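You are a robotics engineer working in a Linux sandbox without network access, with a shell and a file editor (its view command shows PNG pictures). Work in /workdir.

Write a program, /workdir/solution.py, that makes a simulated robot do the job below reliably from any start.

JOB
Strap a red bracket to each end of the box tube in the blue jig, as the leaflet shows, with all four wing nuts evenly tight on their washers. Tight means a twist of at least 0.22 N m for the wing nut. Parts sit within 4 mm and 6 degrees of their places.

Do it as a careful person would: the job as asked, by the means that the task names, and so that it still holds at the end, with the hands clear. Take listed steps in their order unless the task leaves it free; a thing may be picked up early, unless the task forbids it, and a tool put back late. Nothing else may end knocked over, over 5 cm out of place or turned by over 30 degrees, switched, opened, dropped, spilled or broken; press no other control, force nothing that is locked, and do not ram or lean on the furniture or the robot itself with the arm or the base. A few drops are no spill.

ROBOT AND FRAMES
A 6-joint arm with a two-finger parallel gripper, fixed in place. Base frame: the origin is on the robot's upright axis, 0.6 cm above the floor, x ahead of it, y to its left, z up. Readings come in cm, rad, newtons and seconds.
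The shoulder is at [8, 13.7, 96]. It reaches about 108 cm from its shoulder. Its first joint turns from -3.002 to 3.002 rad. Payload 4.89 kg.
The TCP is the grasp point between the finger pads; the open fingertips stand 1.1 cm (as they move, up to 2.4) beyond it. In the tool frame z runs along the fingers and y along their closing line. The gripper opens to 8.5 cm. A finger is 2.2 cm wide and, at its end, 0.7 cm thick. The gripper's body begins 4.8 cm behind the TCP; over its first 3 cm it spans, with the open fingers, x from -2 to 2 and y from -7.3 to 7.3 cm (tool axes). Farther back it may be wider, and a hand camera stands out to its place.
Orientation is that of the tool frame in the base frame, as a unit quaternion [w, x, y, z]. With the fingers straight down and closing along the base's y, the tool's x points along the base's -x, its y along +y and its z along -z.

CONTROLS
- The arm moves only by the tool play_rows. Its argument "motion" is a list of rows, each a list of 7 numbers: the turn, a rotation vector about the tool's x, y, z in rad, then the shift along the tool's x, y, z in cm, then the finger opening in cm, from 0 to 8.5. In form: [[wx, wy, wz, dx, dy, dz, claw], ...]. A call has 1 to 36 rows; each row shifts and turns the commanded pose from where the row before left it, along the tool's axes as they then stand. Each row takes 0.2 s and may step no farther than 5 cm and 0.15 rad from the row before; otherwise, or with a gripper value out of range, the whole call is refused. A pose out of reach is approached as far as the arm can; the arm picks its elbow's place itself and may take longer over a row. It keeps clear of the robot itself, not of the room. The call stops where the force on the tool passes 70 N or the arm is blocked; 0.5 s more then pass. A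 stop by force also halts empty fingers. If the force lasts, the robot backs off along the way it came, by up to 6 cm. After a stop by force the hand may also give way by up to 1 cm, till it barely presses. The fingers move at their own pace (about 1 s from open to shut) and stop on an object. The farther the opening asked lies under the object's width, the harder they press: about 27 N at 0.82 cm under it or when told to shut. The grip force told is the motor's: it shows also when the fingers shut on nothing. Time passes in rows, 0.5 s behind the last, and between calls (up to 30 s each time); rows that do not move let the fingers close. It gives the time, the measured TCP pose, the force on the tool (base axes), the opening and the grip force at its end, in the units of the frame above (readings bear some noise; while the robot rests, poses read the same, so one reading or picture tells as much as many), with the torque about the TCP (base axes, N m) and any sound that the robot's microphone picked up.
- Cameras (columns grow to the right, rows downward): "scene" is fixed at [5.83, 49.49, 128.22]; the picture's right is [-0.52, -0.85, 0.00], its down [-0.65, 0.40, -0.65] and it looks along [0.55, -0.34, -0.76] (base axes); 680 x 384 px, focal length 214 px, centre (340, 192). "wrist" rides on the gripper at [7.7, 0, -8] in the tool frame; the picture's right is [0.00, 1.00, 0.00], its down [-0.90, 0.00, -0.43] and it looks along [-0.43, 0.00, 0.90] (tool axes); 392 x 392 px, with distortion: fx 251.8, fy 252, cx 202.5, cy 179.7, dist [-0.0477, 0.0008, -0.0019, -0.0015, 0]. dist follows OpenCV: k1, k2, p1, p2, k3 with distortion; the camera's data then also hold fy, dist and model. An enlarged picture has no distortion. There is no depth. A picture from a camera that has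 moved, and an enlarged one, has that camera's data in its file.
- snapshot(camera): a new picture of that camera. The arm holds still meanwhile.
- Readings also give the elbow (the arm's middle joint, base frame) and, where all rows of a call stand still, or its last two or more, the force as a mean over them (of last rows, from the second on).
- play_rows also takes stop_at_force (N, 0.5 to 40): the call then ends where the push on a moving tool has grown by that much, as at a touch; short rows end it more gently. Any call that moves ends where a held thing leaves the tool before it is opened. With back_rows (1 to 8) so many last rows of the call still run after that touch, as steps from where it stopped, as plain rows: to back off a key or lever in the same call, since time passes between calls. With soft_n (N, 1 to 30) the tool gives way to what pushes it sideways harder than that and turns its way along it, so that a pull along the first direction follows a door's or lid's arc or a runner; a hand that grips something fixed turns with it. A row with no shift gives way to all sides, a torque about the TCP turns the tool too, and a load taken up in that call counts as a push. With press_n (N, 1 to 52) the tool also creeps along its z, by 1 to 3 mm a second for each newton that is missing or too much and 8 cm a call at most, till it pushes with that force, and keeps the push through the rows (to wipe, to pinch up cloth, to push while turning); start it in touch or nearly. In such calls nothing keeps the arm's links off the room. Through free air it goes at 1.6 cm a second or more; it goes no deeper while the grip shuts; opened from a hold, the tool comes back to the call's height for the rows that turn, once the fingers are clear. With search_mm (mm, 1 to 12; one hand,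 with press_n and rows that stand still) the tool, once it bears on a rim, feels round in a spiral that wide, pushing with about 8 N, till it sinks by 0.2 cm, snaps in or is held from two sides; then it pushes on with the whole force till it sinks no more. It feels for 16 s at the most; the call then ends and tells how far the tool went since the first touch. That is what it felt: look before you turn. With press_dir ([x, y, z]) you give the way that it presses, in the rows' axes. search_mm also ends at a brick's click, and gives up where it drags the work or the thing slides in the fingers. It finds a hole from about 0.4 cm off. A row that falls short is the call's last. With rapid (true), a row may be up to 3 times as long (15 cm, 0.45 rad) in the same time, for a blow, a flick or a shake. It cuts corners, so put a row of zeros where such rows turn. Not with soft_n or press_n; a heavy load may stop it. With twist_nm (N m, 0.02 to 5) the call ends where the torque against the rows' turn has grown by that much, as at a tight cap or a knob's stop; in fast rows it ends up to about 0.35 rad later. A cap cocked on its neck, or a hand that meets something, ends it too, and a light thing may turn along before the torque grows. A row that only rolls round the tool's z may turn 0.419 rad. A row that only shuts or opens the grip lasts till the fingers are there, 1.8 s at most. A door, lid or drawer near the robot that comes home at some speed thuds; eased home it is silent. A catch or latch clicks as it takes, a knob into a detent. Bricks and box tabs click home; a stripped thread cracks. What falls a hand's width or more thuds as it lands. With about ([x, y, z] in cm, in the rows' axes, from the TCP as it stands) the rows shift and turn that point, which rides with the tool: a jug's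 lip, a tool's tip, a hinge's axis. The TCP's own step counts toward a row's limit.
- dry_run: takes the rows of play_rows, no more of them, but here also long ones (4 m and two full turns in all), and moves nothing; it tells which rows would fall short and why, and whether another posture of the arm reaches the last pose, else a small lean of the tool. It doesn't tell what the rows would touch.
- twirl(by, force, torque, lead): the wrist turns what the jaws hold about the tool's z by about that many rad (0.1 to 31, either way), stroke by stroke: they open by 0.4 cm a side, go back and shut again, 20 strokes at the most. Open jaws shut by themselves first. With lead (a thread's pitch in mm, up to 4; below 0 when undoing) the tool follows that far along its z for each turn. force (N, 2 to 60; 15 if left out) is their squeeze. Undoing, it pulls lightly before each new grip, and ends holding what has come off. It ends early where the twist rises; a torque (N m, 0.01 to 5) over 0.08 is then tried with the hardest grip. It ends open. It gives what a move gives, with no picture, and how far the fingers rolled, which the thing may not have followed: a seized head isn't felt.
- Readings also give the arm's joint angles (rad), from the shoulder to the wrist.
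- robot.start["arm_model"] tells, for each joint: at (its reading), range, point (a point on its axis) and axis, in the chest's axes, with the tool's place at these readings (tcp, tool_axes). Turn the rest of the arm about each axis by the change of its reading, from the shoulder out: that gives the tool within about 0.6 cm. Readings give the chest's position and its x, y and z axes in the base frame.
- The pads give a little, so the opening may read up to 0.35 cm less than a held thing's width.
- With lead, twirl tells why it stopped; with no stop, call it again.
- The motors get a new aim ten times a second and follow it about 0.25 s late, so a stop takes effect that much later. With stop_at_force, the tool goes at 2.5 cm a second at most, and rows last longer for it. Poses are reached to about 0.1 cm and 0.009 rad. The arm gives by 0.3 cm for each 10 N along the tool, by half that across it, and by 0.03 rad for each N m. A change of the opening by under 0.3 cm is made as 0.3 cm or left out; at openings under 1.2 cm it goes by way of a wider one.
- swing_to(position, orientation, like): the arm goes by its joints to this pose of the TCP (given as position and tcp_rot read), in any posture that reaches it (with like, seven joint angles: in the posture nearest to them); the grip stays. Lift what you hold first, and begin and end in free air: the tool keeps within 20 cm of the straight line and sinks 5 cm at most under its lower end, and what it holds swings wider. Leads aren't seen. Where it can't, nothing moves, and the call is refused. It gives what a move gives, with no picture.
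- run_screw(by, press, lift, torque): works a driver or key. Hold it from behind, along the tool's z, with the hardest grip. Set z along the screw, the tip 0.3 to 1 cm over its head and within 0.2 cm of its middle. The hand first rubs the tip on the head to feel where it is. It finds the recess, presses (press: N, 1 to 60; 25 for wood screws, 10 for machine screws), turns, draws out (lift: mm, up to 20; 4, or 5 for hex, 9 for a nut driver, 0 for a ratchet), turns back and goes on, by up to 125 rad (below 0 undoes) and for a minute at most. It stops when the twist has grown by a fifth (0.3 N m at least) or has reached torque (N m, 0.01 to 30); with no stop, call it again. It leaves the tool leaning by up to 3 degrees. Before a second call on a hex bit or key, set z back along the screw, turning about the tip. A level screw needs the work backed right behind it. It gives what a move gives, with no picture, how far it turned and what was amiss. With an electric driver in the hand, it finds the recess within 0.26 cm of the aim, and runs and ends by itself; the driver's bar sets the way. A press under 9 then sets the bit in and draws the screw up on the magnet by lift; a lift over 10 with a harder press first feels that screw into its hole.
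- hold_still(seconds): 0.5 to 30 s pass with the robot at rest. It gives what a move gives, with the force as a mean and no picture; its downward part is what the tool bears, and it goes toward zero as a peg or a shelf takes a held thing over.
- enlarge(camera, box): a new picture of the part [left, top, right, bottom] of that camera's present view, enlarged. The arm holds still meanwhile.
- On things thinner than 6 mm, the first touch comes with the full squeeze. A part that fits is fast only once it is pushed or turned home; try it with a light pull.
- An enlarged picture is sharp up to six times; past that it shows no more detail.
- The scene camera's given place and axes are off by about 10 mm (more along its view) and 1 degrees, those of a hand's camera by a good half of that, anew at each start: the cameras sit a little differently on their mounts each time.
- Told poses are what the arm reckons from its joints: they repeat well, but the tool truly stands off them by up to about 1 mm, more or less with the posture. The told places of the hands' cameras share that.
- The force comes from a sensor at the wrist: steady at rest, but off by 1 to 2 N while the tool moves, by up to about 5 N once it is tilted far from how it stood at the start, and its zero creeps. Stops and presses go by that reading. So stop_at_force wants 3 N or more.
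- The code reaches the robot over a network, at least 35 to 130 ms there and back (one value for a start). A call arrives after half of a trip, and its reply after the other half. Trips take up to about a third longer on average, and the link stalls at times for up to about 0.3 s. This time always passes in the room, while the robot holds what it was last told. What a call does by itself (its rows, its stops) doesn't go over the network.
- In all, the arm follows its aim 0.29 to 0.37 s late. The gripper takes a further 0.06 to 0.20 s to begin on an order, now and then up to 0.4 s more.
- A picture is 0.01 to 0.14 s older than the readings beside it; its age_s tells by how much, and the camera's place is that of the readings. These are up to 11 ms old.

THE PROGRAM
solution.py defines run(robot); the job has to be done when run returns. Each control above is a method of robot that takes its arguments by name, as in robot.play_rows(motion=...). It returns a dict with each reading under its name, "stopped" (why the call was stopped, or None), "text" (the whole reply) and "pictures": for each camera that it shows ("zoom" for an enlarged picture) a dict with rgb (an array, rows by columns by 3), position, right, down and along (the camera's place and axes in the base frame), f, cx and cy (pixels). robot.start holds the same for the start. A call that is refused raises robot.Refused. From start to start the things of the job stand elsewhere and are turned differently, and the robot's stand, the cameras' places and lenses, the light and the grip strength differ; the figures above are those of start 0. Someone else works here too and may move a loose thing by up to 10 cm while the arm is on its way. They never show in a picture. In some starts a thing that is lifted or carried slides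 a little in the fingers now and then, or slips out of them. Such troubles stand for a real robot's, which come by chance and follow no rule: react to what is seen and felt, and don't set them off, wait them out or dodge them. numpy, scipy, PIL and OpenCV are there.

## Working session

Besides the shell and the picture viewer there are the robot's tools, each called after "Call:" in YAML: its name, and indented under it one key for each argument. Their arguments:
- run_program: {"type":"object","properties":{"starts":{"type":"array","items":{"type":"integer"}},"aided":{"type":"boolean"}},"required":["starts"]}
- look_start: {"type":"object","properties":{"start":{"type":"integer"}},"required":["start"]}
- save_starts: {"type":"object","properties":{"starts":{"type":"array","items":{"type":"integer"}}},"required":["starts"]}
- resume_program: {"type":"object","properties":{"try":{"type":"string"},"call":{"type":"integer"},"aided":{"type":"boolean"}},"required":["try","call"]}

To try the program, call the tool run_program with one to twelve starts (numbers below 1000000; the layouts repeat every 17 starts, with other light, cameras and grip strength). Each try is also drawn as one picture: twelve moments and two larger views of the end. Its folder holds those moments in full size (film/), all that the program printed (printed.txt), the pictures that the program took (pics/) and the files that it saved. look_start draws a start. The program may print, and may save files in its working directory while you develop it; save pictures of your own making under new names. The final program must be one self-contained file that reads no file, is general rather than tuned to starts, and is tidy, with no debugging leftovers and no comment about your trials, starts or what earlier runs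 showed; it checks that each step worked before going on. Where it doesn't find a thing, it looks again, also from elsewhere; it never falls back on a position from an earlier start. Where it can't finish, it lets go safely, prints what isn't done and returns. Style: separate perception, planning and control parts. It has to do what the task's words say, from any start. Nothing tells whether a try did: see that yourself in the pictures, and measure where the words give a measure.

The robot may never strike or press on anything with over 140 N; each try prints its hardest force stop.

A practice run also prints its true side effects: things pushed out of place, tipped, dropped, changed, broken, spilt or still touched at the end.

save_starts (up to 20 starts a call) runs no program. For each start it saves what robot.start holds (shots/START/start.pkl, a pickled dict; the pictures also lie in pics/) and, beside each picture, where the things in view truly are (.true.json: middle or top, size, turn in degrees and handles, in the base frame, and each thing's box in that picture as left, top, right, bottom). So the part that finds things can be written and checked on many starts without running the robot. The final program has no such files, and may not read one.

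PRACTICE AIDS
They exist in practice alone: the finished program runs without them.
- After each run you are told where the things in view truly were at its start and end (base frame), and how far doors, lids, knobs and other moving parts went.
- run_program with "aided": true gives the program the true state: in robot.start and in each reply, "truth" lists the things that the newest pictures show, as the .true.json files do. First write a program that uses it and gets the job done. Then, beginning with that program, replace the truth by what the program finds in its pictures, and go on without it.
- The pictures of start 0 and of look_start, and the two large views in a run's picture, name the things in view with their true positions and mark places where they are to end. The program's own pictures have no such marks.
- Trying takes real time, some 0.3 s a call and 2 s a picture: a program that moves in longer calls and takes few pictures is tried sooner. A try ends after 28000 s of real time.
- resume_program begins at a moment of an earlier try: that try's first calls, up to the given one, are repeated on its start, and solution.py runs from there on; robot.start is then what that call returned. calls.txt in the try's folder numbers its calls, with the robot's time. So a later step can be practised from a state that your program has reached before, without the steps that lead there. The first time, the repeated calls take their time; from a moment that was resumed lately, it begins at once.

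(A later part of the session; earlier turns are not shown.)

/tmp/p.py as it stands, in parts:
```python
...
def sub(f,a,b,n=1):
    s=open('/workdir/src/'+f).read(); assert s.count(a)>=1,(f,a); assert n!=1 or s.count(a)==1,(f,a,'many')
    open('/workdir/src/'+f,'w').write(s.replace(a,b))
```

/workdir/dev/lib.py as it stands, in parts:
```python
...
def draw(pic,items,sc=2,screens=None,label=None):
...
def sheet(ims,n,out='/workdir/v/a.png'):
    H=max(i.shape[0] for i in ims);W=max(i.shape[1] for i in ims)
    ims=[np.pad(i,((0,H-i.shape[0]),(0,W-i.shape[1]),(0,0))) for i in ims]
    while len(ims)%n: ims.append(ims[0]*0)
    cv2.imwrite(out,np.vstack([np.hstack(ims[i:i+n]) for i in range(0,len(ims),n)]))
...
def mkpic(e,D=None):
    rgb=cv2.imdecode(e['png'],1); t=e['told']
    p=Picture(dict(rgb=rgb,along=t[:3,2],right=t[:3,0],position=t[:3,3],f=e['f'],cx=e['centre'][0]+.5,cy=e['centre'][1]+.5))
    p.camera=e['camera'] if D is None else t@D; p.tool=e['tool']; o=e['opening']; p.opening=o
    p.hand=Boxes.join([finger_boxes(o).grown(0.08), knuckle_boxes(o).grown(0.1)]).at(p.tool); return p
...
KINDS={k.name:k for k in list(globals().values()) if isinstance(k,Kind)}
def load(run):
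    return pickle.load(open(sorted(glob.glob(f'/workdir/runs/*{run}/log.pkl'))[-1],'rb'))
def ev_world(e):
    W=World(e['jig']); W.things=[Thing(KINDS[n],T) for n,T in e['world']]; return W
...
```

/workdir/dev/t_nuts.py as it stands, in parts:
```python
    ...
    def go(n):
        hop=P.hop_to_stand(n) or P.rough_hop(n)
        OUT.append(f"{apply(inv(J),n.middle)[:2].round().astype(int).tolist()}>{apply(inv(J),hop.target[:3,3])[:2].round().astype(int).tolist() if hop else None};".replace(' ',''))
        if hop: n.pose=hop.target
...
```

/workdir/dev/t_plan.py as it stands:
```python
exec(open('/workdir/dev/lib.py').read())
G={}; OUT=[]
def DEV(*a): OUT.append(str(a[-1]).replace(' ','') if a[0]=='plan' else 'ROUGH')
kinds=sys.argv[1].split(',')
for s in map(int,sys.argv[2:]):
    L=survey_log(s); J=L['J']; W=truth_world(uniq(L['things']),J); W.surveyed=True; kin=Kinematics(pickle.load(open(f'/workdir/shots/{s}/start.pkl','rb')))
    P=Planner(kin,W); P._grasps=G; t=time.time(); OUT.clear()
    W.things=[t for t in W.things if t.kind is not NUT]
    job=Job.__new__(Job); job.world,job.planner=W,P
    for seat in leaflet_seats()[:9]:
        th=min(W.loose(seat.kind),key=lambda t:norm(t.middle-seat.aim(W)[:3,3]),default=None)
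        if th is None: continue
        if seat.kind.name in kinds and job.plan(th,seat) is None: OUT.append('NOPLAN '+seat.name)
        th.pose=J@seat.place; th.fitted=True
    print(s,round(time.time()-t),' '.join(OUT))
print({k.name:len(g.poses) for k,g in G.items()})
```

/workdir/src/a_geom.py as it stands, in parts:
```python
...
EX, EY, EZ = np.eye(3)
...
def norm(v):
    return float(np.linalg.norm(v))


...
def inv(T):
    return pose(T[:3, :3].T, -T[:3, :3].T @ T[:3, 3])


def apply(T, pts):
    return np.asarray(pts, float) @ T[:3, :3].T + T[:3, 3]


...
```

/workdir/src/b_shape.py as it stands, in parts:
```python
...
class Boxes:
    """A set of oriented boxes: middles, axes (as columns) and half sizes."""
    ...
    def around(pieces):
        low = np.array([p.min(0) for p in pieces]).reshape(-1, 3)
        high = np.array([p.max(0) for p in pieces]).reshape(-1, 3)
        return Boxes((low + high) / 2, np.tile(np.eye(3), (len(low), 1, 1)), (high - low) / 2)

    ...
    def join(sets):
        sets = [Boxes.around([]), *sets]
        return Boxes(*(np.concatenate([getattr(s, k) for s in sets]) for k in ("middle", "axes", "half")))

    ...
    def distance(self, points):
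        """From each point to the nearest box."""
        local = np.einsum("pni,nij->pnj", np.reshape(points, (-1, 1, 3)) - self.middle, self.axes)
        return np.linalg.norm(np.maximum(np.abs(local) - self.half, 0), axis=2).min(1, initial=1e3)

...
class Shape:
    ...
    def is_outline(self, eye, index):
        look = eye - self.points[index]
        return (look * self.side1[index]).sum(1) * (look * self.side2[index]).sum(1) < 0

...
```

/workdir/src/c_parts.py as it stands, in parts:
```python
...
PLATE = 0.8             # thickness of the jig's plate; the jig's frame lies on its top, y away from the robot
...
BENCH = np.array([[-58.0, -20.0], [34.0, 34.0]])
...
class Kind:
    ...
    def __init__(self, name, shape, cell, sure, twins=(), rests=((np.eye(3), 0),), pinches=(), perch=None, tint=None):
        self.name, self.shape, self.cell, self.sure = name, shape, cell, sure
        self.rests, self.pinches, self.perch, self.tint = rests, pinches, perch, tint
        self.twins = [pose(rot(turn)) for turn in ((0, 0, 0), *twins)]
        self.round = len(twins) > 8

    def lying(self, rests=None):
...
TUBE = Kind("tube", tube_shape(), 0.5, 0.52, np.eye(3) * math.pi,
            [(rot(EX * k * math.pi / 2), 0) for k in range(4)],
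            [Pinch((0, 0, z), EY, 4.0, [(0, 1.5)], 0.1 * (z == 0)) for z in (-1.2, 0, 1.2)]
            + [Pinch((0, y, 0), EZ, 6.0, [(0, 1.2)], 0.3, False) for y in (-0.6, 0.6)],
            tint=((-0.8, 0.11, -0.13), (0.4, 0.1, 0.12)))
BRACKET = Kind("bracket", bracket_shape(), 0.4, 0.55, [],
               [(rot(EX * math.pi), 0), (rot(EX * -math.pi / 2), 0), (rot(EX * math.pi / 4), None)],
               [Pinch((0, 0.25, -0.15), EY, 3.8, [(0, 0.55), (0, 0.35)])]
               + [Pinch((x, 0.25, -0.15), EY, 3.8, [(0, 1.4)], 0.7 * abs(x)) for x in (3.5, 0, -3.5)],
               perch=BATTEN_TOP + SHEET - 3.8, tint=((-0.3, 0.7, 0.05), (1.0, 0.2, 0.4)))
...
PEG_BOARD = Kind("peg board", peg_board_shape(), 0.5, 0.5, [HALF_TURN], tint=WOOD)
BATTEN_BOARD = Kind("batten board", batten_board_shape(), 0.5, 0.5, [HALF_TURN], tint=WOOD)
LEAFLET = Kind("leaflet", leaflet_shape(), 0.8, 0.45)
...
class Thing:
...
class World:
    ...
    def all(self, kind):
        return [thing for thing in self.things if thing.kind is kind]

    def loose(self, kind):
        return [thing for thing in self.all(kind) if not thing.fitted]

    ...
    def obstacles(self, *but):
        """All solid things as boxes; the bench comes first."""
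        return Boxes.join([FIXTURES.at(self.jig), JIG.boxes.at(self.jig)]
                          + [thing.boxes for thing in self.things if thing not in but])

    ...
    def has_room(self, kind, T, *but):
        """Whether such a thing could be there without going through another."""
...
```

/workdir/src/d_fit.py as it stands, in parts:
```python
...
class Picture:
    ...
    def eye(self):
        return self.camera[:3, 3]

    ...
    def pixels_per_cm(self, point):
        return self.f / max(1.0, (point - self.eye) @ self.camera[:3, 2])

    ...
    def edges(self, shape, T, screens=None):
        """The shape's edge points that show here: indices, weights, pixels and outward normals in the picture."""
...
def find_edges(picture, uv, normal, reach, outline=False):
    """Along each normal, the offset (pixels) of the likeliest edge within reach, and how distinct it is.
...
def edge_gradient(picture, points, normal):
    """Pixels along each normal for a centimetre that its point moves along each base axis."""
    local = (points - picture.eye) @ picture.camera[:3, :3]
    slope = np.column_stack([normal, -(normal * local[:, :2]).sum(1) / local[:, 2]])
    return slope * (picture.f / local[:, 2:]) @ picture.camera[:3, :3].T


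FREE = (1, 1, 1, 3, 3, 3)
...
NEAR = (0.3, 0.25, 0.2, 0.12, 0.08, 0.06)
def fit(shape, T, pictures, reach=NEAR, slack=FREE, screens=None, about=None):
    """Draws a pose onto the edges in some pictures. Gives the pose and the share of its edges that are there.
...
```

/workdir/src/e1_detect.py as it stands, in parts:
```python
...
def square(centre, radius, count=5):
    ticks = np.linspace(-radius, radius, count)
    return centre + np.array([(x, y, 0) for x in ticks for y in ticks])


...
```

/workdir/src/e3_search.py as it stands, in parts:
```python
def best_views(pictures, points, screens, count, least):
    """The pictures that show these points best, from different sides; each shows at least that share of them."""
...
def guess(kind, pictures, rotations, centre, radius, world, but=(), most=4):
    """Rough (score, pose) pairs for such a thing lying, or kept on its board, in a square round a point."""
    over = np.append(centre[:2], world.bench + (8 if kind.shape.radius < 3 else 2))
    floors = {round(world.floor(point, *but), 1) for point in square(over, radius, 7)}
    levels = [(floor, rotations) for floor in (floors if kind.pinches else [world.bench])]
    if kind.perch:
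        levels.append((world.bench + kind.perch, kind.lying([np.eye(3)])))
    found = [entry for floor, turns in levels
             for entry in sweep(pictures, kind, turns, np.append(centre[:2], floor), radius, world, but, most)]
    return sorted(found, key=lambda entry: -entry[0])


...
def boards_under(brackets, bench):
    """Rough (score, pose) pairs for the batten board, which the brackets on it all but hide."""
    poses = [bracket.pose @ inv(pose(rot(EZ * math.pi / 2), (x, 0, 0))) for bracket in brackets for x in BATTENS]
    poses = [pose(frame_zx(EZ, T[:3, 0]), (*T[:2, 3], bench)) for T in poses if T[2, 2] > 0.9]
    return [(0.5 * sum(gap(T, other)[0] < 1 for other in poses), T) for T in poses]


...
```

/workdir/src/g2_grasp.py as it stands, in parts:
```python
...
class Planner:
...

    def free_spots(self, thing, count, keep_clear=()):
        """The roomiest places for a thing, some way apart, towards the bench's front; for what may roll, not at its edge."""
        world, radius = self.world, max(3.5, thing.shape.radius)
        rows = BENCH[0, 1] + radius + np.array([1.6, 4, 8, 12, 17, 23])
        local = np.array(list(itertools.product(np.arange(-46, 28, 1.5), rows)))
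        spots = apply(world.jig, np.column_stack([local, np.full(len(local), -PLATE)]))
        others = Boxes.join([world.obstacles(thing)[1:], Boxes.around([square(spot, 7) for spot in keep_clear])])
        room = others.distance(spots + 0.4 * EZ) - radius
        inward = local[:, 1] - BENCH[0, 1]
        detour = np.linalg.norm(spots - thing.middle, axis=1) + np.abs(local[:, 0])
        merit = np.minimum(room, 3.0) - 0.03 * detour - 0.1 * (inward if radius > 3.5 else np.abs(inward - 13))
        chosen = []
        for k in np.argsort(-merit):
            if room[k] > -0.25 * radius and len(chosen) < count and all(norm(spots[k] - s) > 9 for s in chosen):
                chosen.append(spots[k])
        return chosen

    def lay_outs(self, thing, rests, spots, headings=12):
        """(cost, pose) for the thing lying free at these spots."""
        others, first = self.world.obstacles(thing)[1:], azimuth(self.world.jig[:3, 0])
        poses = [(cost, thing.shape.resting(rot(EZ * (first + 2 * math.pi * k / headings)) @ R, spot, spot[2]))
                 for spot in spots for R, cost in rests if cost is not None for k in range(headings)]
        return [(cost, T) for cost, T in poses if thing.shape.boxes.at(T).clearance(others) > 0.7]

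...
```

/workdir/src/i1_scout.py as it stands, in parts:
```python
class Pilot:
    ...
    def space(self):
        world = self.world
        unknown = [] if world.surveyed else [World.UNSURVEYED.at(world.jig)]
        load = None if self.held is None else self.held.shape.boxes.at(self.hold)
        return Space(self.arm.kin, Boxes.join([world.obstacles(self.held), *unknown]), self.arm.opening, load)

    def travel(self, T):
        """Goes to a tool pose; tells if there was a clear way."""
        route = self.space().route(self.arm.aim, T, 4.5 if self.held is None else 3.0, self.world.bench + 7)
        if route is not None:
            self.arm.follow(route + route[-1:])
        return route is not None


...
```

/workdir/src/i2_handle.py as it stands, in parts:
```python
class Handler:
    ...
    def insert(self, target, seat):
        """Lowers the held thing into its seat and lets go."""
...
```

```bash
cd /workdir && cat > /tmp/e.py <<'E'
exec(open('/workdir/dev/p.py').read())
s=open('src/g2_grasp.py').read()
a=s.index('    def free_spots'); b=s.index('    def lay_outs')
s=s[:a]+'''    def free_spots(self, thing, count, keep_clear=()):
        """Roomy places for a thing, some way apart, towards the bench's front; for what may roll, not at its edge."""
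        world, radius = self.world, max(3.5, thing.shape.radius)
        enough, from_edge = (1.2, 14) if thing.kind.small else (3.0, 0)
        local = np.array(list(itertools.product(np.arange(-46, 28, 1.5), BENCH[0, 1] + radius + np.arange(1.6, 24, 1.1))))
        spots = apply(world.jig, np.column_stack([local, np.full(len(local), -PLATE)]))
        others = Boxes.join([world.obstacles(thing)[1:], Boxes.around([square(spot, 7) for spot in keep_clear])])
        room = others.distance(spots + 0.4 * EZ) - radius
        detour = np.linalg.norm(spots - thing.middle, axis=1) + np.abs(local[:, 0])
        merit = np.minimum(room, enough) - 0.02 * detour - 0.12 * np.abs(local[:, 1] - BENCH[0, 1] - from_edge)
        chosen = []
        for k in np.argsort(-merit):
            if room[k] > -0.25 * radius and len(chosen) < count and all(norm(spots[k] - s) > 9 for s in chosen):
                chosen.append(spots[k])
        return chosen

'''+s[b:]
open('src/g2_grasp.py','w').write(s)
sub('c_parts.py','''        self.round = len(twins) > 8
''','''        self.round, self.small = len(twins) > 8, shape.radius < 3
''')
sub('e3_search.py','(8 if kind.shape.radius < 3 else 2)','(8 if kind.small else 2)')
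sub('i1_scout.py','''        route = self.space().route(self.arm.aim, T, 4.5 if self.held is None else 3.0, self.world.bench + 7)
''','''        step, height = (4.5, 7) if self.held is None else (3.0, 3 if self.held.kind.small else 7)
        route = self.space().route(self.arm.aim, T, step, self.world.bench + height)
''')
E
python /tmp/e.py && sed -i 's/hop=P.hop_to_stand(n) or/hop=P.hop_to_stand(n,[sp for st in W.loose(STRAP)[:1] for sp in P.free_spots(st,1)]) or/' dev/t_nuts.py && (python dev/t_nuts.py 0 1 2 3 5 6 > /tmp/a.txt 2>&1 & python dev/t_plan.py strap $(seq 0 16) > /tmp/b.txt 2>&1; wait); cat /tmp/a.txt /tmp/b.txt; sh mk.sh dev/full.py
```

```text
0 5 [(10,10,3.8,1.5)] [8,13]>[0,-12]; ROUGH [12,15]>[7,-12]; [(0,0,3.8,0.9)] [13,8]>[-7,-12]; [(30,46,3.8,3.2)] [15,-8]>[-15,-13]; | [(7,7,3.8,0.6),(63,46,3.8,2.6)] [8,-12]>[0,-11];
1 11 [(10,10,3.8,0.6)] [9,8]>[0,-12]; [(30,46,3.8,1.6)] [14,-7]>[-7,-12]; | [(30,46,3.8,1.5)] [11,-14]>[0,-12]; [(30,3,3.8,0.7),(53,44,3.8,3.0)] [31,13]>[-19,-5];
2 8 [(40,36,3.8,1.4)] [10,-11]>[0,-12]; | [(10,66,3.8,1.9)] [16,-16]>[0,-12]; ROUGH [29,17]>[1,-12]; [(40,36,3.8,1.4)] [27,-12]>[0,-12];
3 22 [(40,36,3.8,1.4)] [5,-13]>[0,-12]; [(3,3,3.8,2.2),(63,46,3.8,2.6)] [8,1]>[6,-11]; [(10,11,2.0,1.7),(6,65,3.76,3.3)] [5,15]>[18,-8]; | [(63,46,3.8,2.6)] [6,-12]>[0,-12]; [(6,65,3.76,3.3)] [18,-9]>[0,-12]; [(0,64,3.8,2.4)] [30,-12]>[18,-10];
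5 17 ROUGH [11,-9]>[2,-11]; ROUGH [16,11]>[7,-13]; [(30,46,3.8,2.5)] [10,12]>[-6,-12]; | [(30,46,3.8,1.5)] [0,-12]>[0,-15]; [(20,13,3.8,0.7),(53,56,3.8,2.8)] [6,-12]>[11,-11]; [(40,36,3.8,1.4)] [19,-16]>[0,-12];
6 28 [(30,9,2.0,3.1),(6,65,3.76,3.3)] [10,12]>[0,-11]; [(40,36,3.8,1.4)] [4,15]>[8,-12]; [(20,56,3.8,2.4)] [14,8]>[14,-12]; ROUGH [-5,0]>[-18,-7]; | [(6,65,3.76,3.3)] [0,-12]>[-10,-12]; [(7,7,3.8,0.5),(53,44,3.8,3.0)] [-19,-6]>[-30,-6];
0 6 [(8,8,0.78,1.1),(52,40,0.78,1.8)] [(2,2,0.25,0.5),(42,50,0.78,1.8)]
1 9 [(2,2,0.25,0.3),(42,50,0.78,1.8)] [(2,2,0.25,0.3),(42,50,0.78,1.8)]
2 7 [(2,2,0.25,0.6),(42,50,0.78,1.8)] [(2,2,0.25,0.3),(42,50,0.78,1.8)]
3 12 [(2,2,0.78,0.9),(42,50,0.78,1.8)] [(2,2,0.78,0.9),(42,50,0.78,1.8)]
4 9 [(2,2,0.25,0.4),(42,50,0.78,1.8)] [(2,2,0.25,0.5),(42,50,0.78,1.8)]
5 9 [(2,2,0.25,0.5),(42,50,0.78,1.8)] [(2,2,0.25,0.5),(42,50,0.78,1.8)]
6 12 [(2,2,0.25,0.3),(42,50,0.78,1.8)] [(2,2,0.25,0.3),(42,50,0.78,1.8)]
7 9 [(2,2,0.25,0.3),(42,50,0.78,1.8)] [(2,2,0.25,0.3),(42,50,0.78,1.8)]
8 9 [(2,2,0.25,0.3),(42,50,0.78,1.8)] [(2,2,0.25,0.3),(42,50,0.78,1.8)]
9 4 [(2,2,0.25,0.8),(42,50,0.78,1.8)] [(2,2,0.25,0.3),(42,50,0.78,1.8)]
10 9 [(2,2,0.25,0.3),(42,50,0.78,1.8)] [(2,2,0.25,0.3),(42,50,0.78,1.8)]
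11 10 [(2,2,0.25,0.3),(42,50,0.78,1.8)] [(2,2,0.25,0.3),(42,50,0.78,1.8)]
12 7 [(2,2,0.25,0.4),(42,50,0.78,1.8)] [(2,2,0.25,0.4),(42,50,0.78,1.8)]
13 11 [(2,2,0.25,0.3),(52,40,0.78,1.8)] [(2,2,0.25,0.3),(42,50,0.78,1.8)]
14 9 [(2,2,0.78,0.9),(42,50,0.78,1.8)] [(2,2,0.25,0.7),(42,50,0.78,1.8)]
15 7 [(2,2,0.25,0.3),(42,50,0.78,1.8)] [(2,2,0.25,0.4),(42,50,0.78,1.8)]
16 11 [(2,2,0.25,0.3),(42,50,0.78,1.8)] [(2,2,0.78,0.9),(42,50,0.78,1.8)]
{'strap': 3536}
```

Call:
run_program:
  starts: [53,7]

```text
start 53: the program ran to its end; ended at 2453 s after 959 calls; force stops 0; side effects: none; picture: runs/034_start53/film.png
truly, at the start (base frame, cm): box tube middle [30.1, 75.3, 77.4], turned 145.0 degrees; black bolt strap middle [68.0, 59.4, 74.9], turned -22.0 degrees; red angle bracket middle [42.2, 61.8, 78.2], turned -139.0 degrees; large washer middle [80.1, 35.0, 76.7], turned -131.0 degrees; large washer middle [84.6, 31.1, 76.7], turned -131.0 degrees; black bolt strap middle [77.4, 50.6, 74.9], turned -43.0 degrees; red angle bracket middle [47.2, 56.1, 78.2], turned -139.0 degrees; large washer middle [83.3, 38.8, 76.7], turned -131.0 degrees; large washer middle [87.9, 34.9, 76.7], turned -131.0 degrees; wing nut middle [62.6, 24.8, 75.2], turned 169.0 degrees; wing nut middle [94.5, 38.7, 75.2], turned -167.0 degrees; wing nut middle [72.3, 19.9, 75.2], turned 2.0 degrees; wing nut middle [61.5, 33.0, 75.2], turned -9.0 degrees; batten board middle [44.3, 59.4, 77.1], turned -49.0 degrees
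truly, at the end (base frame, cm): box tube middle [62.6, 47.3, 78.4], turned -46.0 degrees; black bolt strap middle [56.1, 54.1, 78.8], turned -136.0 degrees; red angle bracket middle [36.0, 71.1, 76.3], turned -68.0 degrees; large washer middle [80.1, 35.0, 76.7], turned -131.0 degrees; large washer middle [84.6, 31.1, 76.7], turned -131.0 degrees; black bolt strap middle [69.1, 40.6, 78.8], turned -135.0 degrees; red angle bracket middle [44.7, 59.8, 77.5], turned -142.0 degrees; large washer middle [83.3, 38.8, 76.7], turned -131.0 degrees; large washer middle [87.9, 34.9, 76.7], turned -131.0 degrees; wing nut middle [62.6, 24.8, 75.2], turned 169.0 degrees; wing nut middle [94.5, 38.7, 75.2], turned -167.0 degrees; wing nut middle [72.3, 19.9, 75.2], turned 2.0 degrees; wing nut middle [54.7, 38.9, 75.4], turned 134.0 degrees; batten board middle [46.4, 60.8, 77.1], turned -51.0 degrees; leaflet middle [78.0, 70.1, 89.1], turned -45.0 degrees; peg board middle [80.7, 31.1, 75.7], turned -41.0 degrees
Setback: a move was cut short (stopped in row 10: the held thing left the tool; the commanded pose is now the measured one).
Setback: the strap does not sit in the fingers as it should.
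Setback: the bracket has been moved.
Setback: the fingers did not get the bracket.
Setback: the fingers did not get the bracket.
Setback: the bracket has been moved.
Setback: the bracket slipped out of the fingers.
Setback: the bracket slipped out of the fingers.
Setback: the bracket slipped out of the fingers.
Setback: the fingers did not get the bracket.
Setback: the fingers did not get the bracket.
Setback: the fingers did not get the bracket.
Setback: a move was cut short (stopped in row 7: the held thing left the tool; the commanded pose is now the measured one).
Setback: the fingers did not get the bracket.
Setback: the fingers did not get the bracket.
Setback: the fingers did not get the bracket.
Stopped: the left bracket could not be put in place.
Not done: the left bracket is not in its place; the right bracket is not in its place; the left rear washer is not in its place; the left front washer is not in its place; the right rear washer is not in its place; the right front washer is not in its place; the left rear wing nut is not in its place; the left front wing nut is not in its place; the right rear wing nut is not in its place; the right front wing nut is not in its place.

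start 7: the program ran to its end; ended at 2004 s after 996 calls; force stops 1, the hardest at 70 N; side effects: none; picture: runs/034_start7/film.png
truly, at the start (base frame, cm): box tube middle [13.9, 79.9, 76.3], turned -157.0 degrees; black bolt strap middle [48.5, 64.3, 73.8], turned -34.0 degrees; red angle bracket middle [23.7, 68.6, 77.1], turned -109.0 degrees; large washer middle [66.4, 38.0, 75.6], turned -138.0 degrees; large washer middle [70.4, 33.5, 75.6], turned -138.0 degrees; black bolt strap middle [62.8, 51.3, 73.8], turned -35.0 degrees; red angle bracket middle [30.9, 66.3, 77.1], turned -109.0 degrees; large washer middle [70.0, 41.3, 75.6], turned -138.0 degrees; large washer middle [74.1, 36.9, 75.6], turned -138.0 degrees; wing nut middle [67.7, 29.8, 75.3], turned 5.0 degrees; wing nut middle [54.5, 24.4, 74.1], turned -125.0 degrees; wing nut middle [58.8, 22.6, 74.1], turned -45.0 degrees; wing nut middle [76.7, 40.6, 74.1], turned 85.0 degrees; square picket middle [69.5, 14.6, 84.0], turned -41.0 degrees; square picket middle [72.5, 18.0, 84.0], turned -41.0 degrees; peg board middle [66.5, 34.1, 74.6], turned -48.0 degrees
truly, at the end (base frame, cm): box tube middle [47.2, 47.6, 77.3], turned 139.0 degrees; black bolt strap middle [40.2, 53.8, 77.8], turned 48.0 degrees; red angle bracket middle [54.3, 41.2, 78.7], turned 48.0 degrees; large washer middle [42.9, 56.8, 80.7], turned -1.0 degrees; large washer middle [56.9, 44.4, 80.7], turned 29.0 degrees; black bolt strap middle [54.1, 41.4, 77.8], turned -132.0 degrees; red angle bracket middle [40.0, 54.0, 78.7], turned -131.0 degrees; large washer middle [37.4, 50.8, 80.7], turned -25.0 degrees; large washer middle [51.3, 38.3, 80.7], turned -22.0 degrees; wing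 nut middle [56.8, 44.5, 81.9], turned -23.0 degrees; wing nut middle [42.9, 56.9, 81.9], turned -17.0 degrees; wing nut middle [37.4, 50.7, 81.9], turned 173.0 degrees; wing nut middle [51.3, 38.4, 81.9], turned 150.0 degrees; peg board middle [66.5, 34.1, 74.6], turned -48.0 degrees; leaflet middle [66.5, 66.7, 88.0], turned -39.0 degrees; square picket middle [78.4, 24.8, 84.0], turned -41.0 degrees
Setback: no clear way for the strap.
Setback: a move was cut short (stopped in row 13: the held thing left the tool; the commanded pose is now the measured one).
Setback: the wing nut slipped out of the fingers.
Setback: the wing nut has been moved.
Both brackets are strapped on, and all four wing nuts are tight.
```

```bash
cd /workdir; python dev/brief.py 034_start53 | cut -c1-330 | head -30; python dev/brief.py 034_start7 | cut -c1-250 | grep -vE "washer|bracket strap"
```

```text
0@-1 0s: bracket.78 bracket.46 bracket.42 bracket.47 bracket.46 bracket.59 bracket.49 bracket.37 bracket.47 bracket.54 bracket.49 bracket.45 bracket.42 bracket.00 bracket.51 tube.82 peg board.86 batten board.38 batten board.48 strap.54/92 strap.48/92 washer.87 washer.88 washer.86 washer.86 nut.67/90 nut.69/90 nut.69/90 nut.65/90
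1@126 791s: [(50,26,3.8,1.6)] l.66 g3.76
2@127 827s: nut.68/0 [(0,0,3.8,0.2)] l.65 g3.76
3@131 864s: nut.67/0 [(0,0,3.8,0.2)] l.77 g3.76
4@135 902s: nut.69/0 [(0,0,3.8,0.2)] l.75 g3.76
5@139 939s:
6@139 939s: Lstrap [(2,2,0.25,0.5),(42,50,0.78,1.8)] l.50 g0.24
7@140 974s: Lstrap strap.47/100 [(50,50,0.78,1.9)] l.58 g0.76 h.64 stopped in row 10: the held thing left the tool; the commanded pose is now th SETBACK a move was cut short (stopped in row 10: the held thing left t
8@145 1017s: Lstrap strap.27/0 strap.19/3 strap.57/0 [(0,0,0.78,0.2)] l.67 g0.76 h.59 h.52 h.54 H0.03 strap.68/0
9@164 1141s: Rstrap [(2,2,0.25,0.3),(42,50,0.78,1.8)] l.50 g0.24
10@165 1176s: Rstrap strap.48/92 [(42,50,0.78,1.8)] l.52 g0.76 h.66 h.16 SETBACK the strap does not sit in the fingers as it should
11@171 1252s: Rstrap strap.65/0 strap.65/0 [(0,0,0.78,0.2)] l.68 g0.76 h.66 h.59 H0.02 strap.69/0
12@183 1320s: tube [(0,0,4.0,0.2)] l.60 g4.00 h.82 h.79 h.77 h.68 H0.30 tube.71 tube.71
13@194 1382s: strap.64/0 strap.66/0 tube [(5,0,4.0,0.2)] l.72 g4.00 h.74 h.78 H-0.02 tube.70
14@206 1444s: Lbracket strap.64/0 [(0,0,3.8,0.7)] l.11 SETBACK the bracket has been moved
15@210 1457s: Lbracket bracket.47 bracket.60 rough hop bracket 2.091 [ 0.  0. -1.] l.50 g0.00 SETBACK the fingers did not get the bracket
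16@217 1525s: Lbracket bracket.48 bracket.65 rough hop bracket 3.699 [ 0.  0. -1.] l.66 g0.00 SETBACK the fingers did not get the bracket
17@227 1616s: Lbracket rough hop bracket 4.672 [-0.009  0.343 -0.939] l.31 SETBACK the bracket has been moved
18@228 1622s: Lbracket bracket.49 bracket.34 bracket.00 bracket.69 bracket.55 rough hop bracket 3.155 [ 0.  0. -1.] l.73 g1.32 SETBACK the bracket slipped out of the fingers
19@253 1761s: Lbracket bracket.76 bracket.61 bracket.50 rough hop bracket 4.106 [ 0.  0. -1.] l.73 g2.44 SETBACK the bracket slipped out of the fingers
20@263 1843s: Lbracket bracket.73 bracket.71 bracket.33 bracket.38 bracket.53 bracket.70 rough hop bracket 3.932 [ 0.  0. -1.] l.78 g3.88
21@285 2069s: Lbracket bracket.68 rough hop bracket 3.576 [ 0.  0. -1.] l.64 g1.24 stopped in row 4: the held thing left the tool; the commanded pose is now the SETBACK the bracket slipped out of the fingers
22@289 2099s: Lbracket bracket.76 bracket.74 rough hop bracket 4.282 [ 0.  0. -1.] l.69 g0.00 SETBACK the fingers did not get the bracket
23@296 2136s: Lbracket bracket.75 bracket.71 rough hop bracket 5.337 [ 0.  0. -1.] l.67 g0.00 SETBACK the fingers did not get the bracket
24@303 2174s: Lbracket bracket.73 bracket.74 rough hop bracket 1.501 [ 0.  0. -1.] l.66 g0.00 SETBACK the fingers did not get the bracket
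25@310 2212s: Lbracket bracket.72 rough hop bracket 2.232 [-0.318  0.128 -0.939] l.80 g1.24 stopped in row 7: the held thing left the tool; the commanded pose is now the SETBACK a move was cut short (stopped in row 7: the held thing left th
26@314 2241s: Lbracket bracket.73 bracket.72 rough hop bracket 5.891 [ 0.  0. -1.] l.72 g0.32
27@321 2291s: Lbracket bracket.35 bracket.56 rough hop bracket 5.720 [ 0.  0. -1.] l.53 g0.00 SETBACK the fingers did not get the bracket
28@331 2379s: Lbracket bracket.63 rough hop bracket 5.891 [ 0.  0. -1.] l.53 g0.00 SETBACK the fingers did not get the bracket

1@63 215s:
2@63 215s: Lstrap [(2,2,0.25,0.3),(42,50,0.78,1.8)] l.54 g0.25
3@64 253s: Lstrap strap.55/92 [(42,50,0.78,1.8)] l.54 g0.76 h.64 h.66 H0.01 strap.67/0
4@73 315s: Rstrap [(2,2,0.25,0.3),(42,50,0.78,1.8)] l.57 g0.25
5@74 351s: Rstrap strap.55/92 [(42,50,0.78,1.8)] l.54 g0.76 h.63 SETBACK no clear way for the strap
6@79 402s: Rstrap strap.68/0 [(0,0,0.78,0.2)] g0.76 h.67 stopped in row 13: the held thing left the tool; the commanded pose is now th SETBACK a move was cut short (stopped in row 13: the held thing left t
7@83 434s: Rstrap strap.22/84 strap.55/92 [(2,2,0.25,0.3),(42,50,0.78,1.8)] l.48 g0.25
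8@93 549s: Rstrap strap.56/92 [(42,50,0.78,1.8)] l.55 g0.76 h.67 h.69 H0.01 strap.69/0
9@102 612s: tube [(0,0,4.0,0.2)] l.86 g4.01 h.84 h.78 H1.00 h.77 H0.74 h.73 H-0.00 tube.72
16@173 995s: LRnut strap.55/0 [(6,65,3.76,3.4)] l.69 g3.72
17@177 1041s: LRnut nut.70/0 [(10,10,3.8,0.3)] l.75 g3.76
18@181 1087s: LRnut nut.66/0 [(0,0,1.69,0.5)] l.75 g1.67 h.81 h.82 H-0.04 sunk0.110
19@187 1201s: LFnut [(6,65,3.76,3.4)] l.67 stopped in row 1: the force on the tool passed its limit at 70 N (the reading g2.56 SETBACK the wing nut slipped out of the fingers
20@188 1227s: LFnut nut.37/120 nut.67/123 peg board.89 [(53,44,3.8,2.7)] l.64 g3.76
21@198 1298s: LFnut nut.68/0 [(0,0,1.69,0.5)] l.69 g1.67 h.78 h.81 H-0.05 sunk0.090
22@204 1408s: RRnut strap.55/0 [(0,64,3.8,2.6)] l.38 SETBACK the wing nut has been moved
23@208 1430s: RRnut nut.68/90 [(6,65,3.76,3.3)] l.66 g3.72
24@212 1472s: RRnut nut.68/0 [(0,0,1.69,0.6)] l.71 g1.67 h.79 h.75 H-0.04 sunk0.110
25@218 1586s: RFnut rough hop wing nut 3.090 [ 0.  0. -1.] l.68 g3.08
26@219 1617s: RFnut nut.66/90 [(6,65,3.76,3.3)] l.65 g3.69
27@223 1667s: RFnut nut.69/0 [(0,0,1.69,1.1)] l.67 g1.67 h.77 h.77 h.77 H-0.07 sunk0.100
28@230 1780s: T0.06@0.2 T0.04@0.2 T0.02@0.2 T0.08@0.2
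29@230 1846s: T0.38@-0.4 T0.46@-0.4 T0.27@-0.5 T0.48@-0.3
30@230 1912s: T0.45@-0.4 T0.41@-0.3 T0.45@-0.5 T0.41@-0.3
31@230 1959s: T0.45@-0.5 T0.41@-0.3
32@230 1982s: bracket.78 bracket.81
33@236 2000s: real 1995.662 cpu 238.624
```

View /workdir/runs/034_start53/film.png

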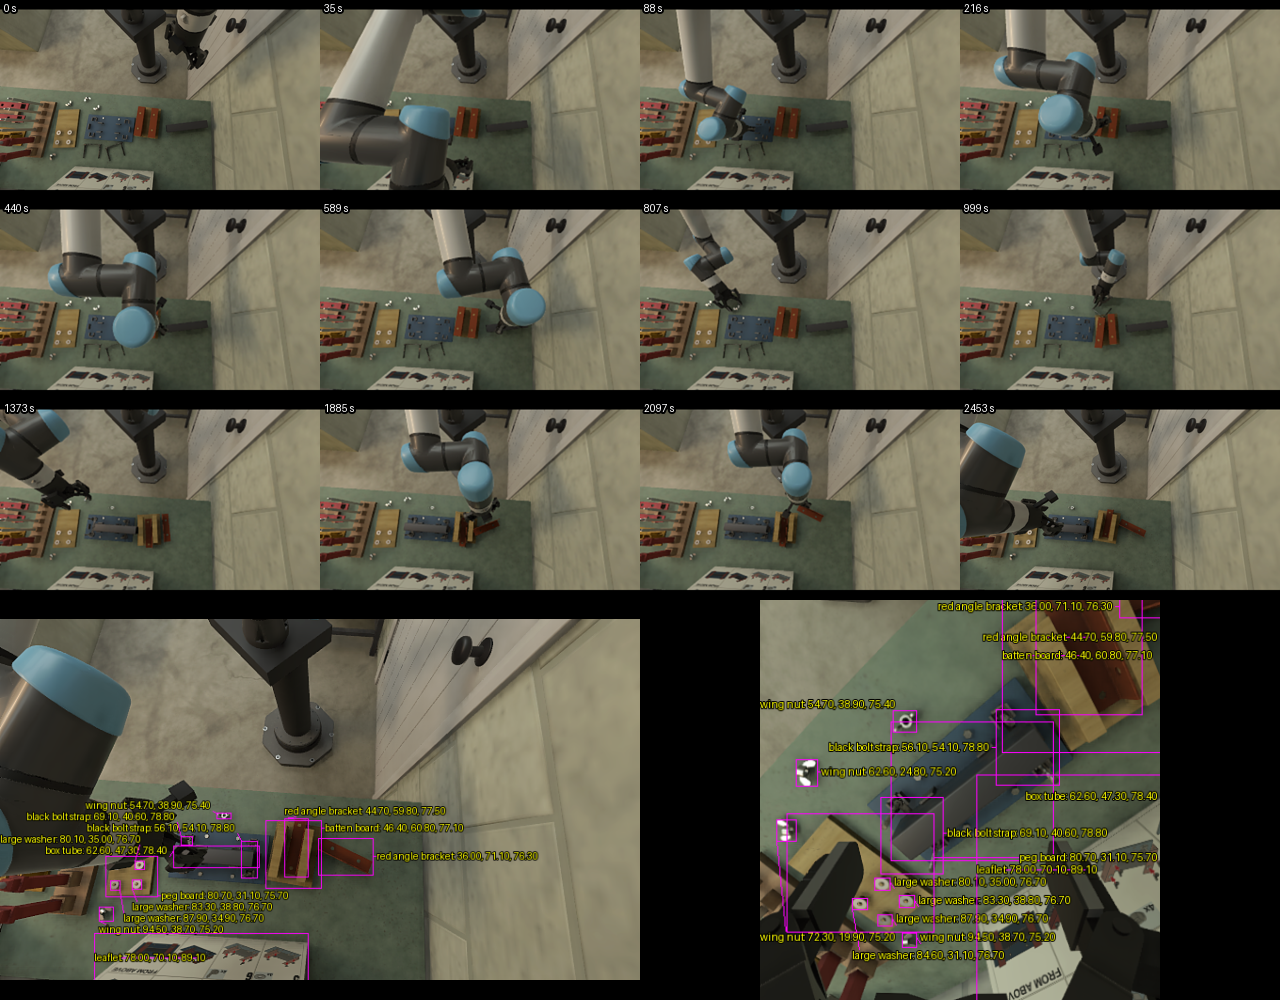

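```bash
cd /workdir && sed -n 5,11p runs/034_start53/log.txt | cut -c1-200; sed -n 22,40p runs/034_start53/log.txt | cut -c1-200; grep "batten" runs/034_start53/log.txt | head -12| cut -c1-200; cat dev/show.py; python dev/show.py 034_start53 1 3 22 23 24
```

```text
[18|39] candidate bracket 1.633 [-24.5  -4.7   3.1]
[18|39] candidate bracket 1.555 [-17.   -5.    3.1]
[18|39] candidate tube 1.396 [-42.6  -4.    2.2]
[18|39] candidate peg board 1.779 [24.3  1.7 -0.1]
[18|39] candidate batten board 0.917 [-18.8  -2.9   0.4]
[18|39] candidate strap 1.148 [ 7.9 12.9 -0.3]
[18|39] candidate strap 1.023 [-5.1 12.2 -0.2]
[21|51] at rest 0.780 0.769 dz -0.018 turn 0.008
[21|51] examine bracket 0.78 at [-24.51  -4.6    3.  ] tilt 0.0 moved [ 0.01  0.05 -0.11] [ 0.3 -0.2  0.1] 
[24|57] recognise bracket lying 0.458
[24|57] recognise bracket tumbled 0.458
[24|57] at rest 0.458 0.450 dz 0.023 turn 0.017
[24|57] examine bracket 0.46 at [-17.24  -9.18   3.  ] tilt 0.0 moved [-0.23 -4.14 -0.05] [0.1 0.2 0.3] 
[27|63] recognise bracket lying 0.421
[27|63] recognise bracket tumbled 0.421
[27|63] at rest 0.421 0.339 dz -0.018 turn 0.041
[27|63] examine bracket 0.42 at [-17.19  -8.39   3.  ] tilt 0.0 moved [ 0.05  0.79 -0.  ] [-0.  -0.  -0.4] 
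[27|63] candidate bracket 0.906 [-17.1  -7.    3.1]
[30|69] recognise bracket lying 0.474
[30|69] recognise bracket tumbled 0.474
[30|69] at rest 0.474 0.456 dz 0.050 turn 0.012
[30|69] examine bracket 0.47 at [-16.9  -2.2   3. ] tilt 0.0 moved [ 0.22  4.85 -0.06] [-0.1  0.4 -0.1] 
[33|75] recognise bracket lying 0.405
[33|75] recognise bracket tumbled 0.456
[33|75] examine bracket 0.46 at [-16.98  -4.05   3.02] tilt 89.6 moved [-0.08 -1.86  0.02] [ 126.6   -6.5 -127.7] 
[33|75] candidate bracket 0.890 [-24.9  -3.5   2.7]
[18|39] candidate batten board 0.917 [-18.8  -2.9   0.4]
[95|199] recognise batten board <lambda> 0.377
[95|199] examine batten board 0.38 at [-19.28  -2.92  -0.06] tilt 1.6 moved [-0.5   0.01 -0.42] [ 3.8 -1.5 -0.4] 
[95|199] candidate batten board 0.872 [22.1 -2.6 -0.2]
[98|205] recognise batten board <lambda> 0.484
[98|205] examine batten board 0.48 at [22.13 -2.56 -0.2 ] tilt 0.0 moved [-0.01 -0.    0.01] [0.1 0.9 0. ] 
exec(open('/workdir/dev/lib.py').read())
# show.py run scale ncols ids...   (a-b ranges)
L=load(sys.argv[1]); sc=float(sys.argv[2]); ids=[]
for a in sys.argv[4:]: ids+=list(range(int(a.split('-')[0]),int(a.split('-')[-1])+1))
ims=[]
for i in ids:
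    if i>=len(L['pics']): break
    ev=[e for e in L['events'] if e['name']=='fit' and i in e['pics']][-2:]
    ims.append(draw(mkpic(L['pics'][i]),[(KINDS[e['kind']].shape,e['T']) for e in ev],sc,label=f"{i} "+' '.join(f"{e['tag']} {e['score']:.2f}" for e in ev)))
sheet(ims,int(sys.argv[3]))
```

View /workdir/v/a.png

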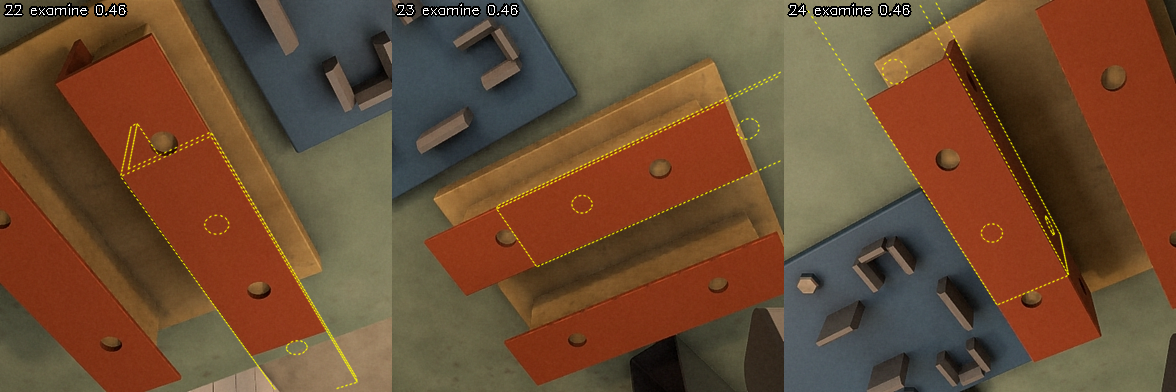

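```bash
cd /workdir && cat > dev/t_a.py <<'E'
exec(open('/workdir/dev/lib.py').read())
L=load('034_start53'); e=[e for e in L['events'] if e['name']=='fit'][0]
W=ev_world(e); W.things.insert(0,Thing(BRACKET,e['prior']))
P=[mkpic(p) for p in L['pics'][1:19]]
D=[x for x in L['events'] if x['name']=='state'][1]['D']
for p in P: p.camera=p.told@D
bad=W.all(BATTEN_BOARD)[0]
W.things=[t for t in W.things if t.kind in (BRACKET,TUBE,PEG_BOARD,LEAFLET)]
scr=W.obstacles()[1:]
for r,T in boards_under(W.loose(BRACKET),W.bench):
    views=best_views(P,apply(T,BATTEN_BOARD.shape.points[::9]),scr,4,.35)
    F,s=fit(BATTEN_BOARD.shape,T,views,(1,*NEAR),FREE,scr)
    print(r,apply(inv(W.jig),T[:3,3]),W.has_room(BATTEN_BOARD,T),s,apply(inv(W.jig),F[:3,3]),W.has_room(BATTEN_BOARD,F))
    if r==1: ims=[draw(p,[(BATTEN_BOARD.shape,T),(BATTEN_BOARD.shape,F)],1) for p in views[:2]]+[draw(mkpic(L['pics'][23]),[(BATTEN_BOARD.shape,T),(BATTEN_BOARD.shape,F)],1)]
sheet(ims,3)
E
python dev/t_a.py
```

```text
1.0 [-21.314  -4.802  -0.8  ] True 0.7436983482600019 [-21.084  -4.842  -0.719] False
0.5 [-28.804  -4.427  -0.8  ] True 0.3416987289848393 [-29.575  -4.469  -0.724] False
0.5 [-13.823  -5.198  -0.8  ] True 0.2697364336162243 [-14.243  -5.172  -0.672] True
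1.0 [-21.313  -4.806  -0.8  ] True 0.7435535722627047 [-21.083  -4.842  -0.718] False
```

View /workdir/v/a.png

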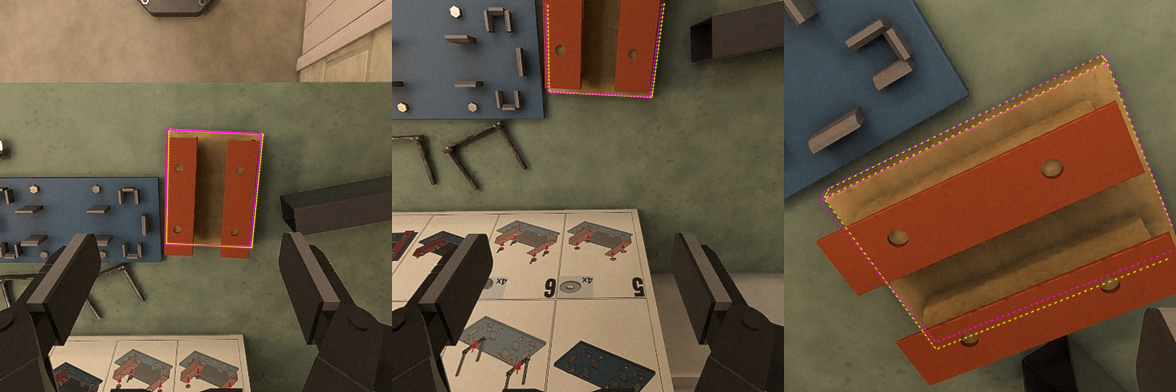

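```bash
cd /workdir
cat > dev/t_weak.py <<'E'
exec(open('/workdir/dev/lib.py').read())
import scipy.linalg
def weak(shape,T,pictures,screens):
    rows=[];W=[];M=[]
    mid=apply(T,shape.middle)
    for p in pictures:
        i,w,uv,n=p.edges(shape,T,screens); px=max(2,0.07*p.pixels_per_cm(mid))
        m,d=find_edges(p,uv,n,px,shape.is_outline(apply(inv(T),p.eye),i))
        pts=apply(T,shape.points[i]); g=edge_gradient(p,pts,n)/p.pixels_per_cm(mid)
        rows.append(g);W.append(w);M.append(d*np.exp(-(m/px/.7)**2))
    J,w,m=map(np.concatenate,(rows,W,M))
    A=J.T@(J*w[:,None]);B=J.T@(J*(w*m)[:,None])
    return w@m/w.sum(),scipy.linalg.eigh(B,A+1e-3*np.eye(3))[0][0]
from collections import defaultdict
R=defaultdict(list)
for run in sys.argv[1:]:
    L=load(run)
    for e in L['events']:
        if e['name']=='fit' and e['tag']=='examine' and e['score']>0.3 and e['pics']:
            W=ev_world(e); s,k=weak(KINDS[e['kind']].shape,e['T'],[mkpic(L['pics'][i]) for i in e['pics']],W.obstacles()[1:])
            R[e['kind'],run].append(f"{e['score']*100:.0f}/{k/s*100:.0f}")
for k in sorted(R): print(k[0],k[1][:3]+k[1][9:],' '.join(R[k]))
E
python dev/t_weak.py 034_start53 034_start7 033_start58 032_start55 028_start0 028_start1 | cut -c1-330
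```

```text
batten board 0280 66/82
batten board 0281 78/96
batten board 03255 84/93
batten board 03358 83/95
batten board 03453 38/50 48/79
batten board 0347 82/97
bracket 0280 78/89 68/96 82/87 59/79
bracket 0281 83/98 74/93 83/95 77/94
bracket 03255 84/91 75/94 72/84 82/96 83/97 75/96 85/85 81/71 74/86
bracket 03358 84/82 82/95 83/97 84/91 78/89 78/77
bracket 03453 78/90 46/36 42/39 47/18 46/40 59/25 49/38 37/24 47/53 54/20 49/42 45/20 42/15 51/36 47/47 60/94 48/87 65/96 49/20 34/17 69/66 55/31 76/92 61/38 50/30 73/82 71/91 33/51 38/24 53/40 70/96 68/94 76/94 74/96 75/95 71/82 73/90 74/96 72/92 73/91 72/96 35/23 56/16 63/92 66/90 57/88
bracket 0347 84/89 85/95 77/97 80/96 78/97 81/96
peg board 0280 84/93
peg board 0281 91/97
peg board 03255 86/96
peg board 03358 92/97
peg board 03453 86/95
peg board 0347 88/94 89/93
strap 0280 52/76 52/75 44/83 56/87 50/95 57/96 53/87 50/93 58/89 56/97 53/94 59/91 52/95 51/92 56/95 52/86 51/96
strap 0281 46/84 51/81 47/95 53/83 64/97 47/93 63/93 60/95 62/93 60/95 61/95 54/95 58/91 54/93 53/94
strap 03255 51/80 57/79 51/81 60/90 50/82 64/93 63/96 64/88 64/91 55/93 57/77 54/96 60/88 60/78 58/89
strap 03358 52/80 53/88 70/93 62/89 53/85 66/95 65/93 67/93 54/91 63/90 64/89 62/89 54/97 61/94
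strap 03453 54/83 48/83 47/83 57/81 68/79 48/75 65/86 65/90 69/89 64/90 66/92 64/87
strap 0347 50/92 55/75 55/92 67/90 55/87 68/85 55/90 56/83 69/88 65/94 65/85 55/95 60/90 63/97 62/93 55/92 55/91
tube 0280 88/95 62/82
tube 0281 86/98 67/90
tube 03255 84/95 69/92
tube 03358 84/92 71/94 64/38
tube 03453 82/94 71/91 71/89 70/89
tube 0347 84/90 72/96
washer 0280 75/95 78/96 82/95 77/90 80/95 78/91 81/97 80/92
washer 0281 80/92 80/94 84/95 82/91 82/88 80/85 80/93 83/95
washer 03255 83/91 83/92 82/94 53/8 51/35 50/22 40/20 82/95 82/96 86/94 84/87 88/92 88/97 80/91 79/93 79/92 80/94 78/97 80/93 78/95 78/97 80/92 79/89 78/94 80/97 78/98 80/98 81/91 78/97
washer 03358 84/96 85/96 88/96 88/96 83/98 82/95 85/97 86/96
washer 03453 87/97 88/96 86/94 86/95
washer 0347 85/95 87/93 83/95 86/96 86/97 86/98 85/96 86/94
wing nut 0280 65/95 63/94 62/84 66/90 65/88 63/93 51/16 39/32 40/19 31/41 67/78 65/81 66/78 66/81 66/81 66/81 66/82 67/77 66/79 67/79
wing nut 0281 66/90 63/92 66/96 64/88 62/92 61/89 62/84 61/83 63/90 62/85 63/87 62/88 62/87 62/89 64/90 64/87
wing nut 03255 69/89 66/92 63/95
wing nut 03358 68/88 67/96 64/88 67/83 65/96 65/95 69/94 70/96 63/96 66/95
wing nut 03453 67/94 69/94 69/88 65/88 68/95 67/95 69/91
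wing nut 0347 67/90 66/93 65/88 70/95 70/93 66/91 37/65 67/93 68/95 68/97 68/91 66/92 69/91
```

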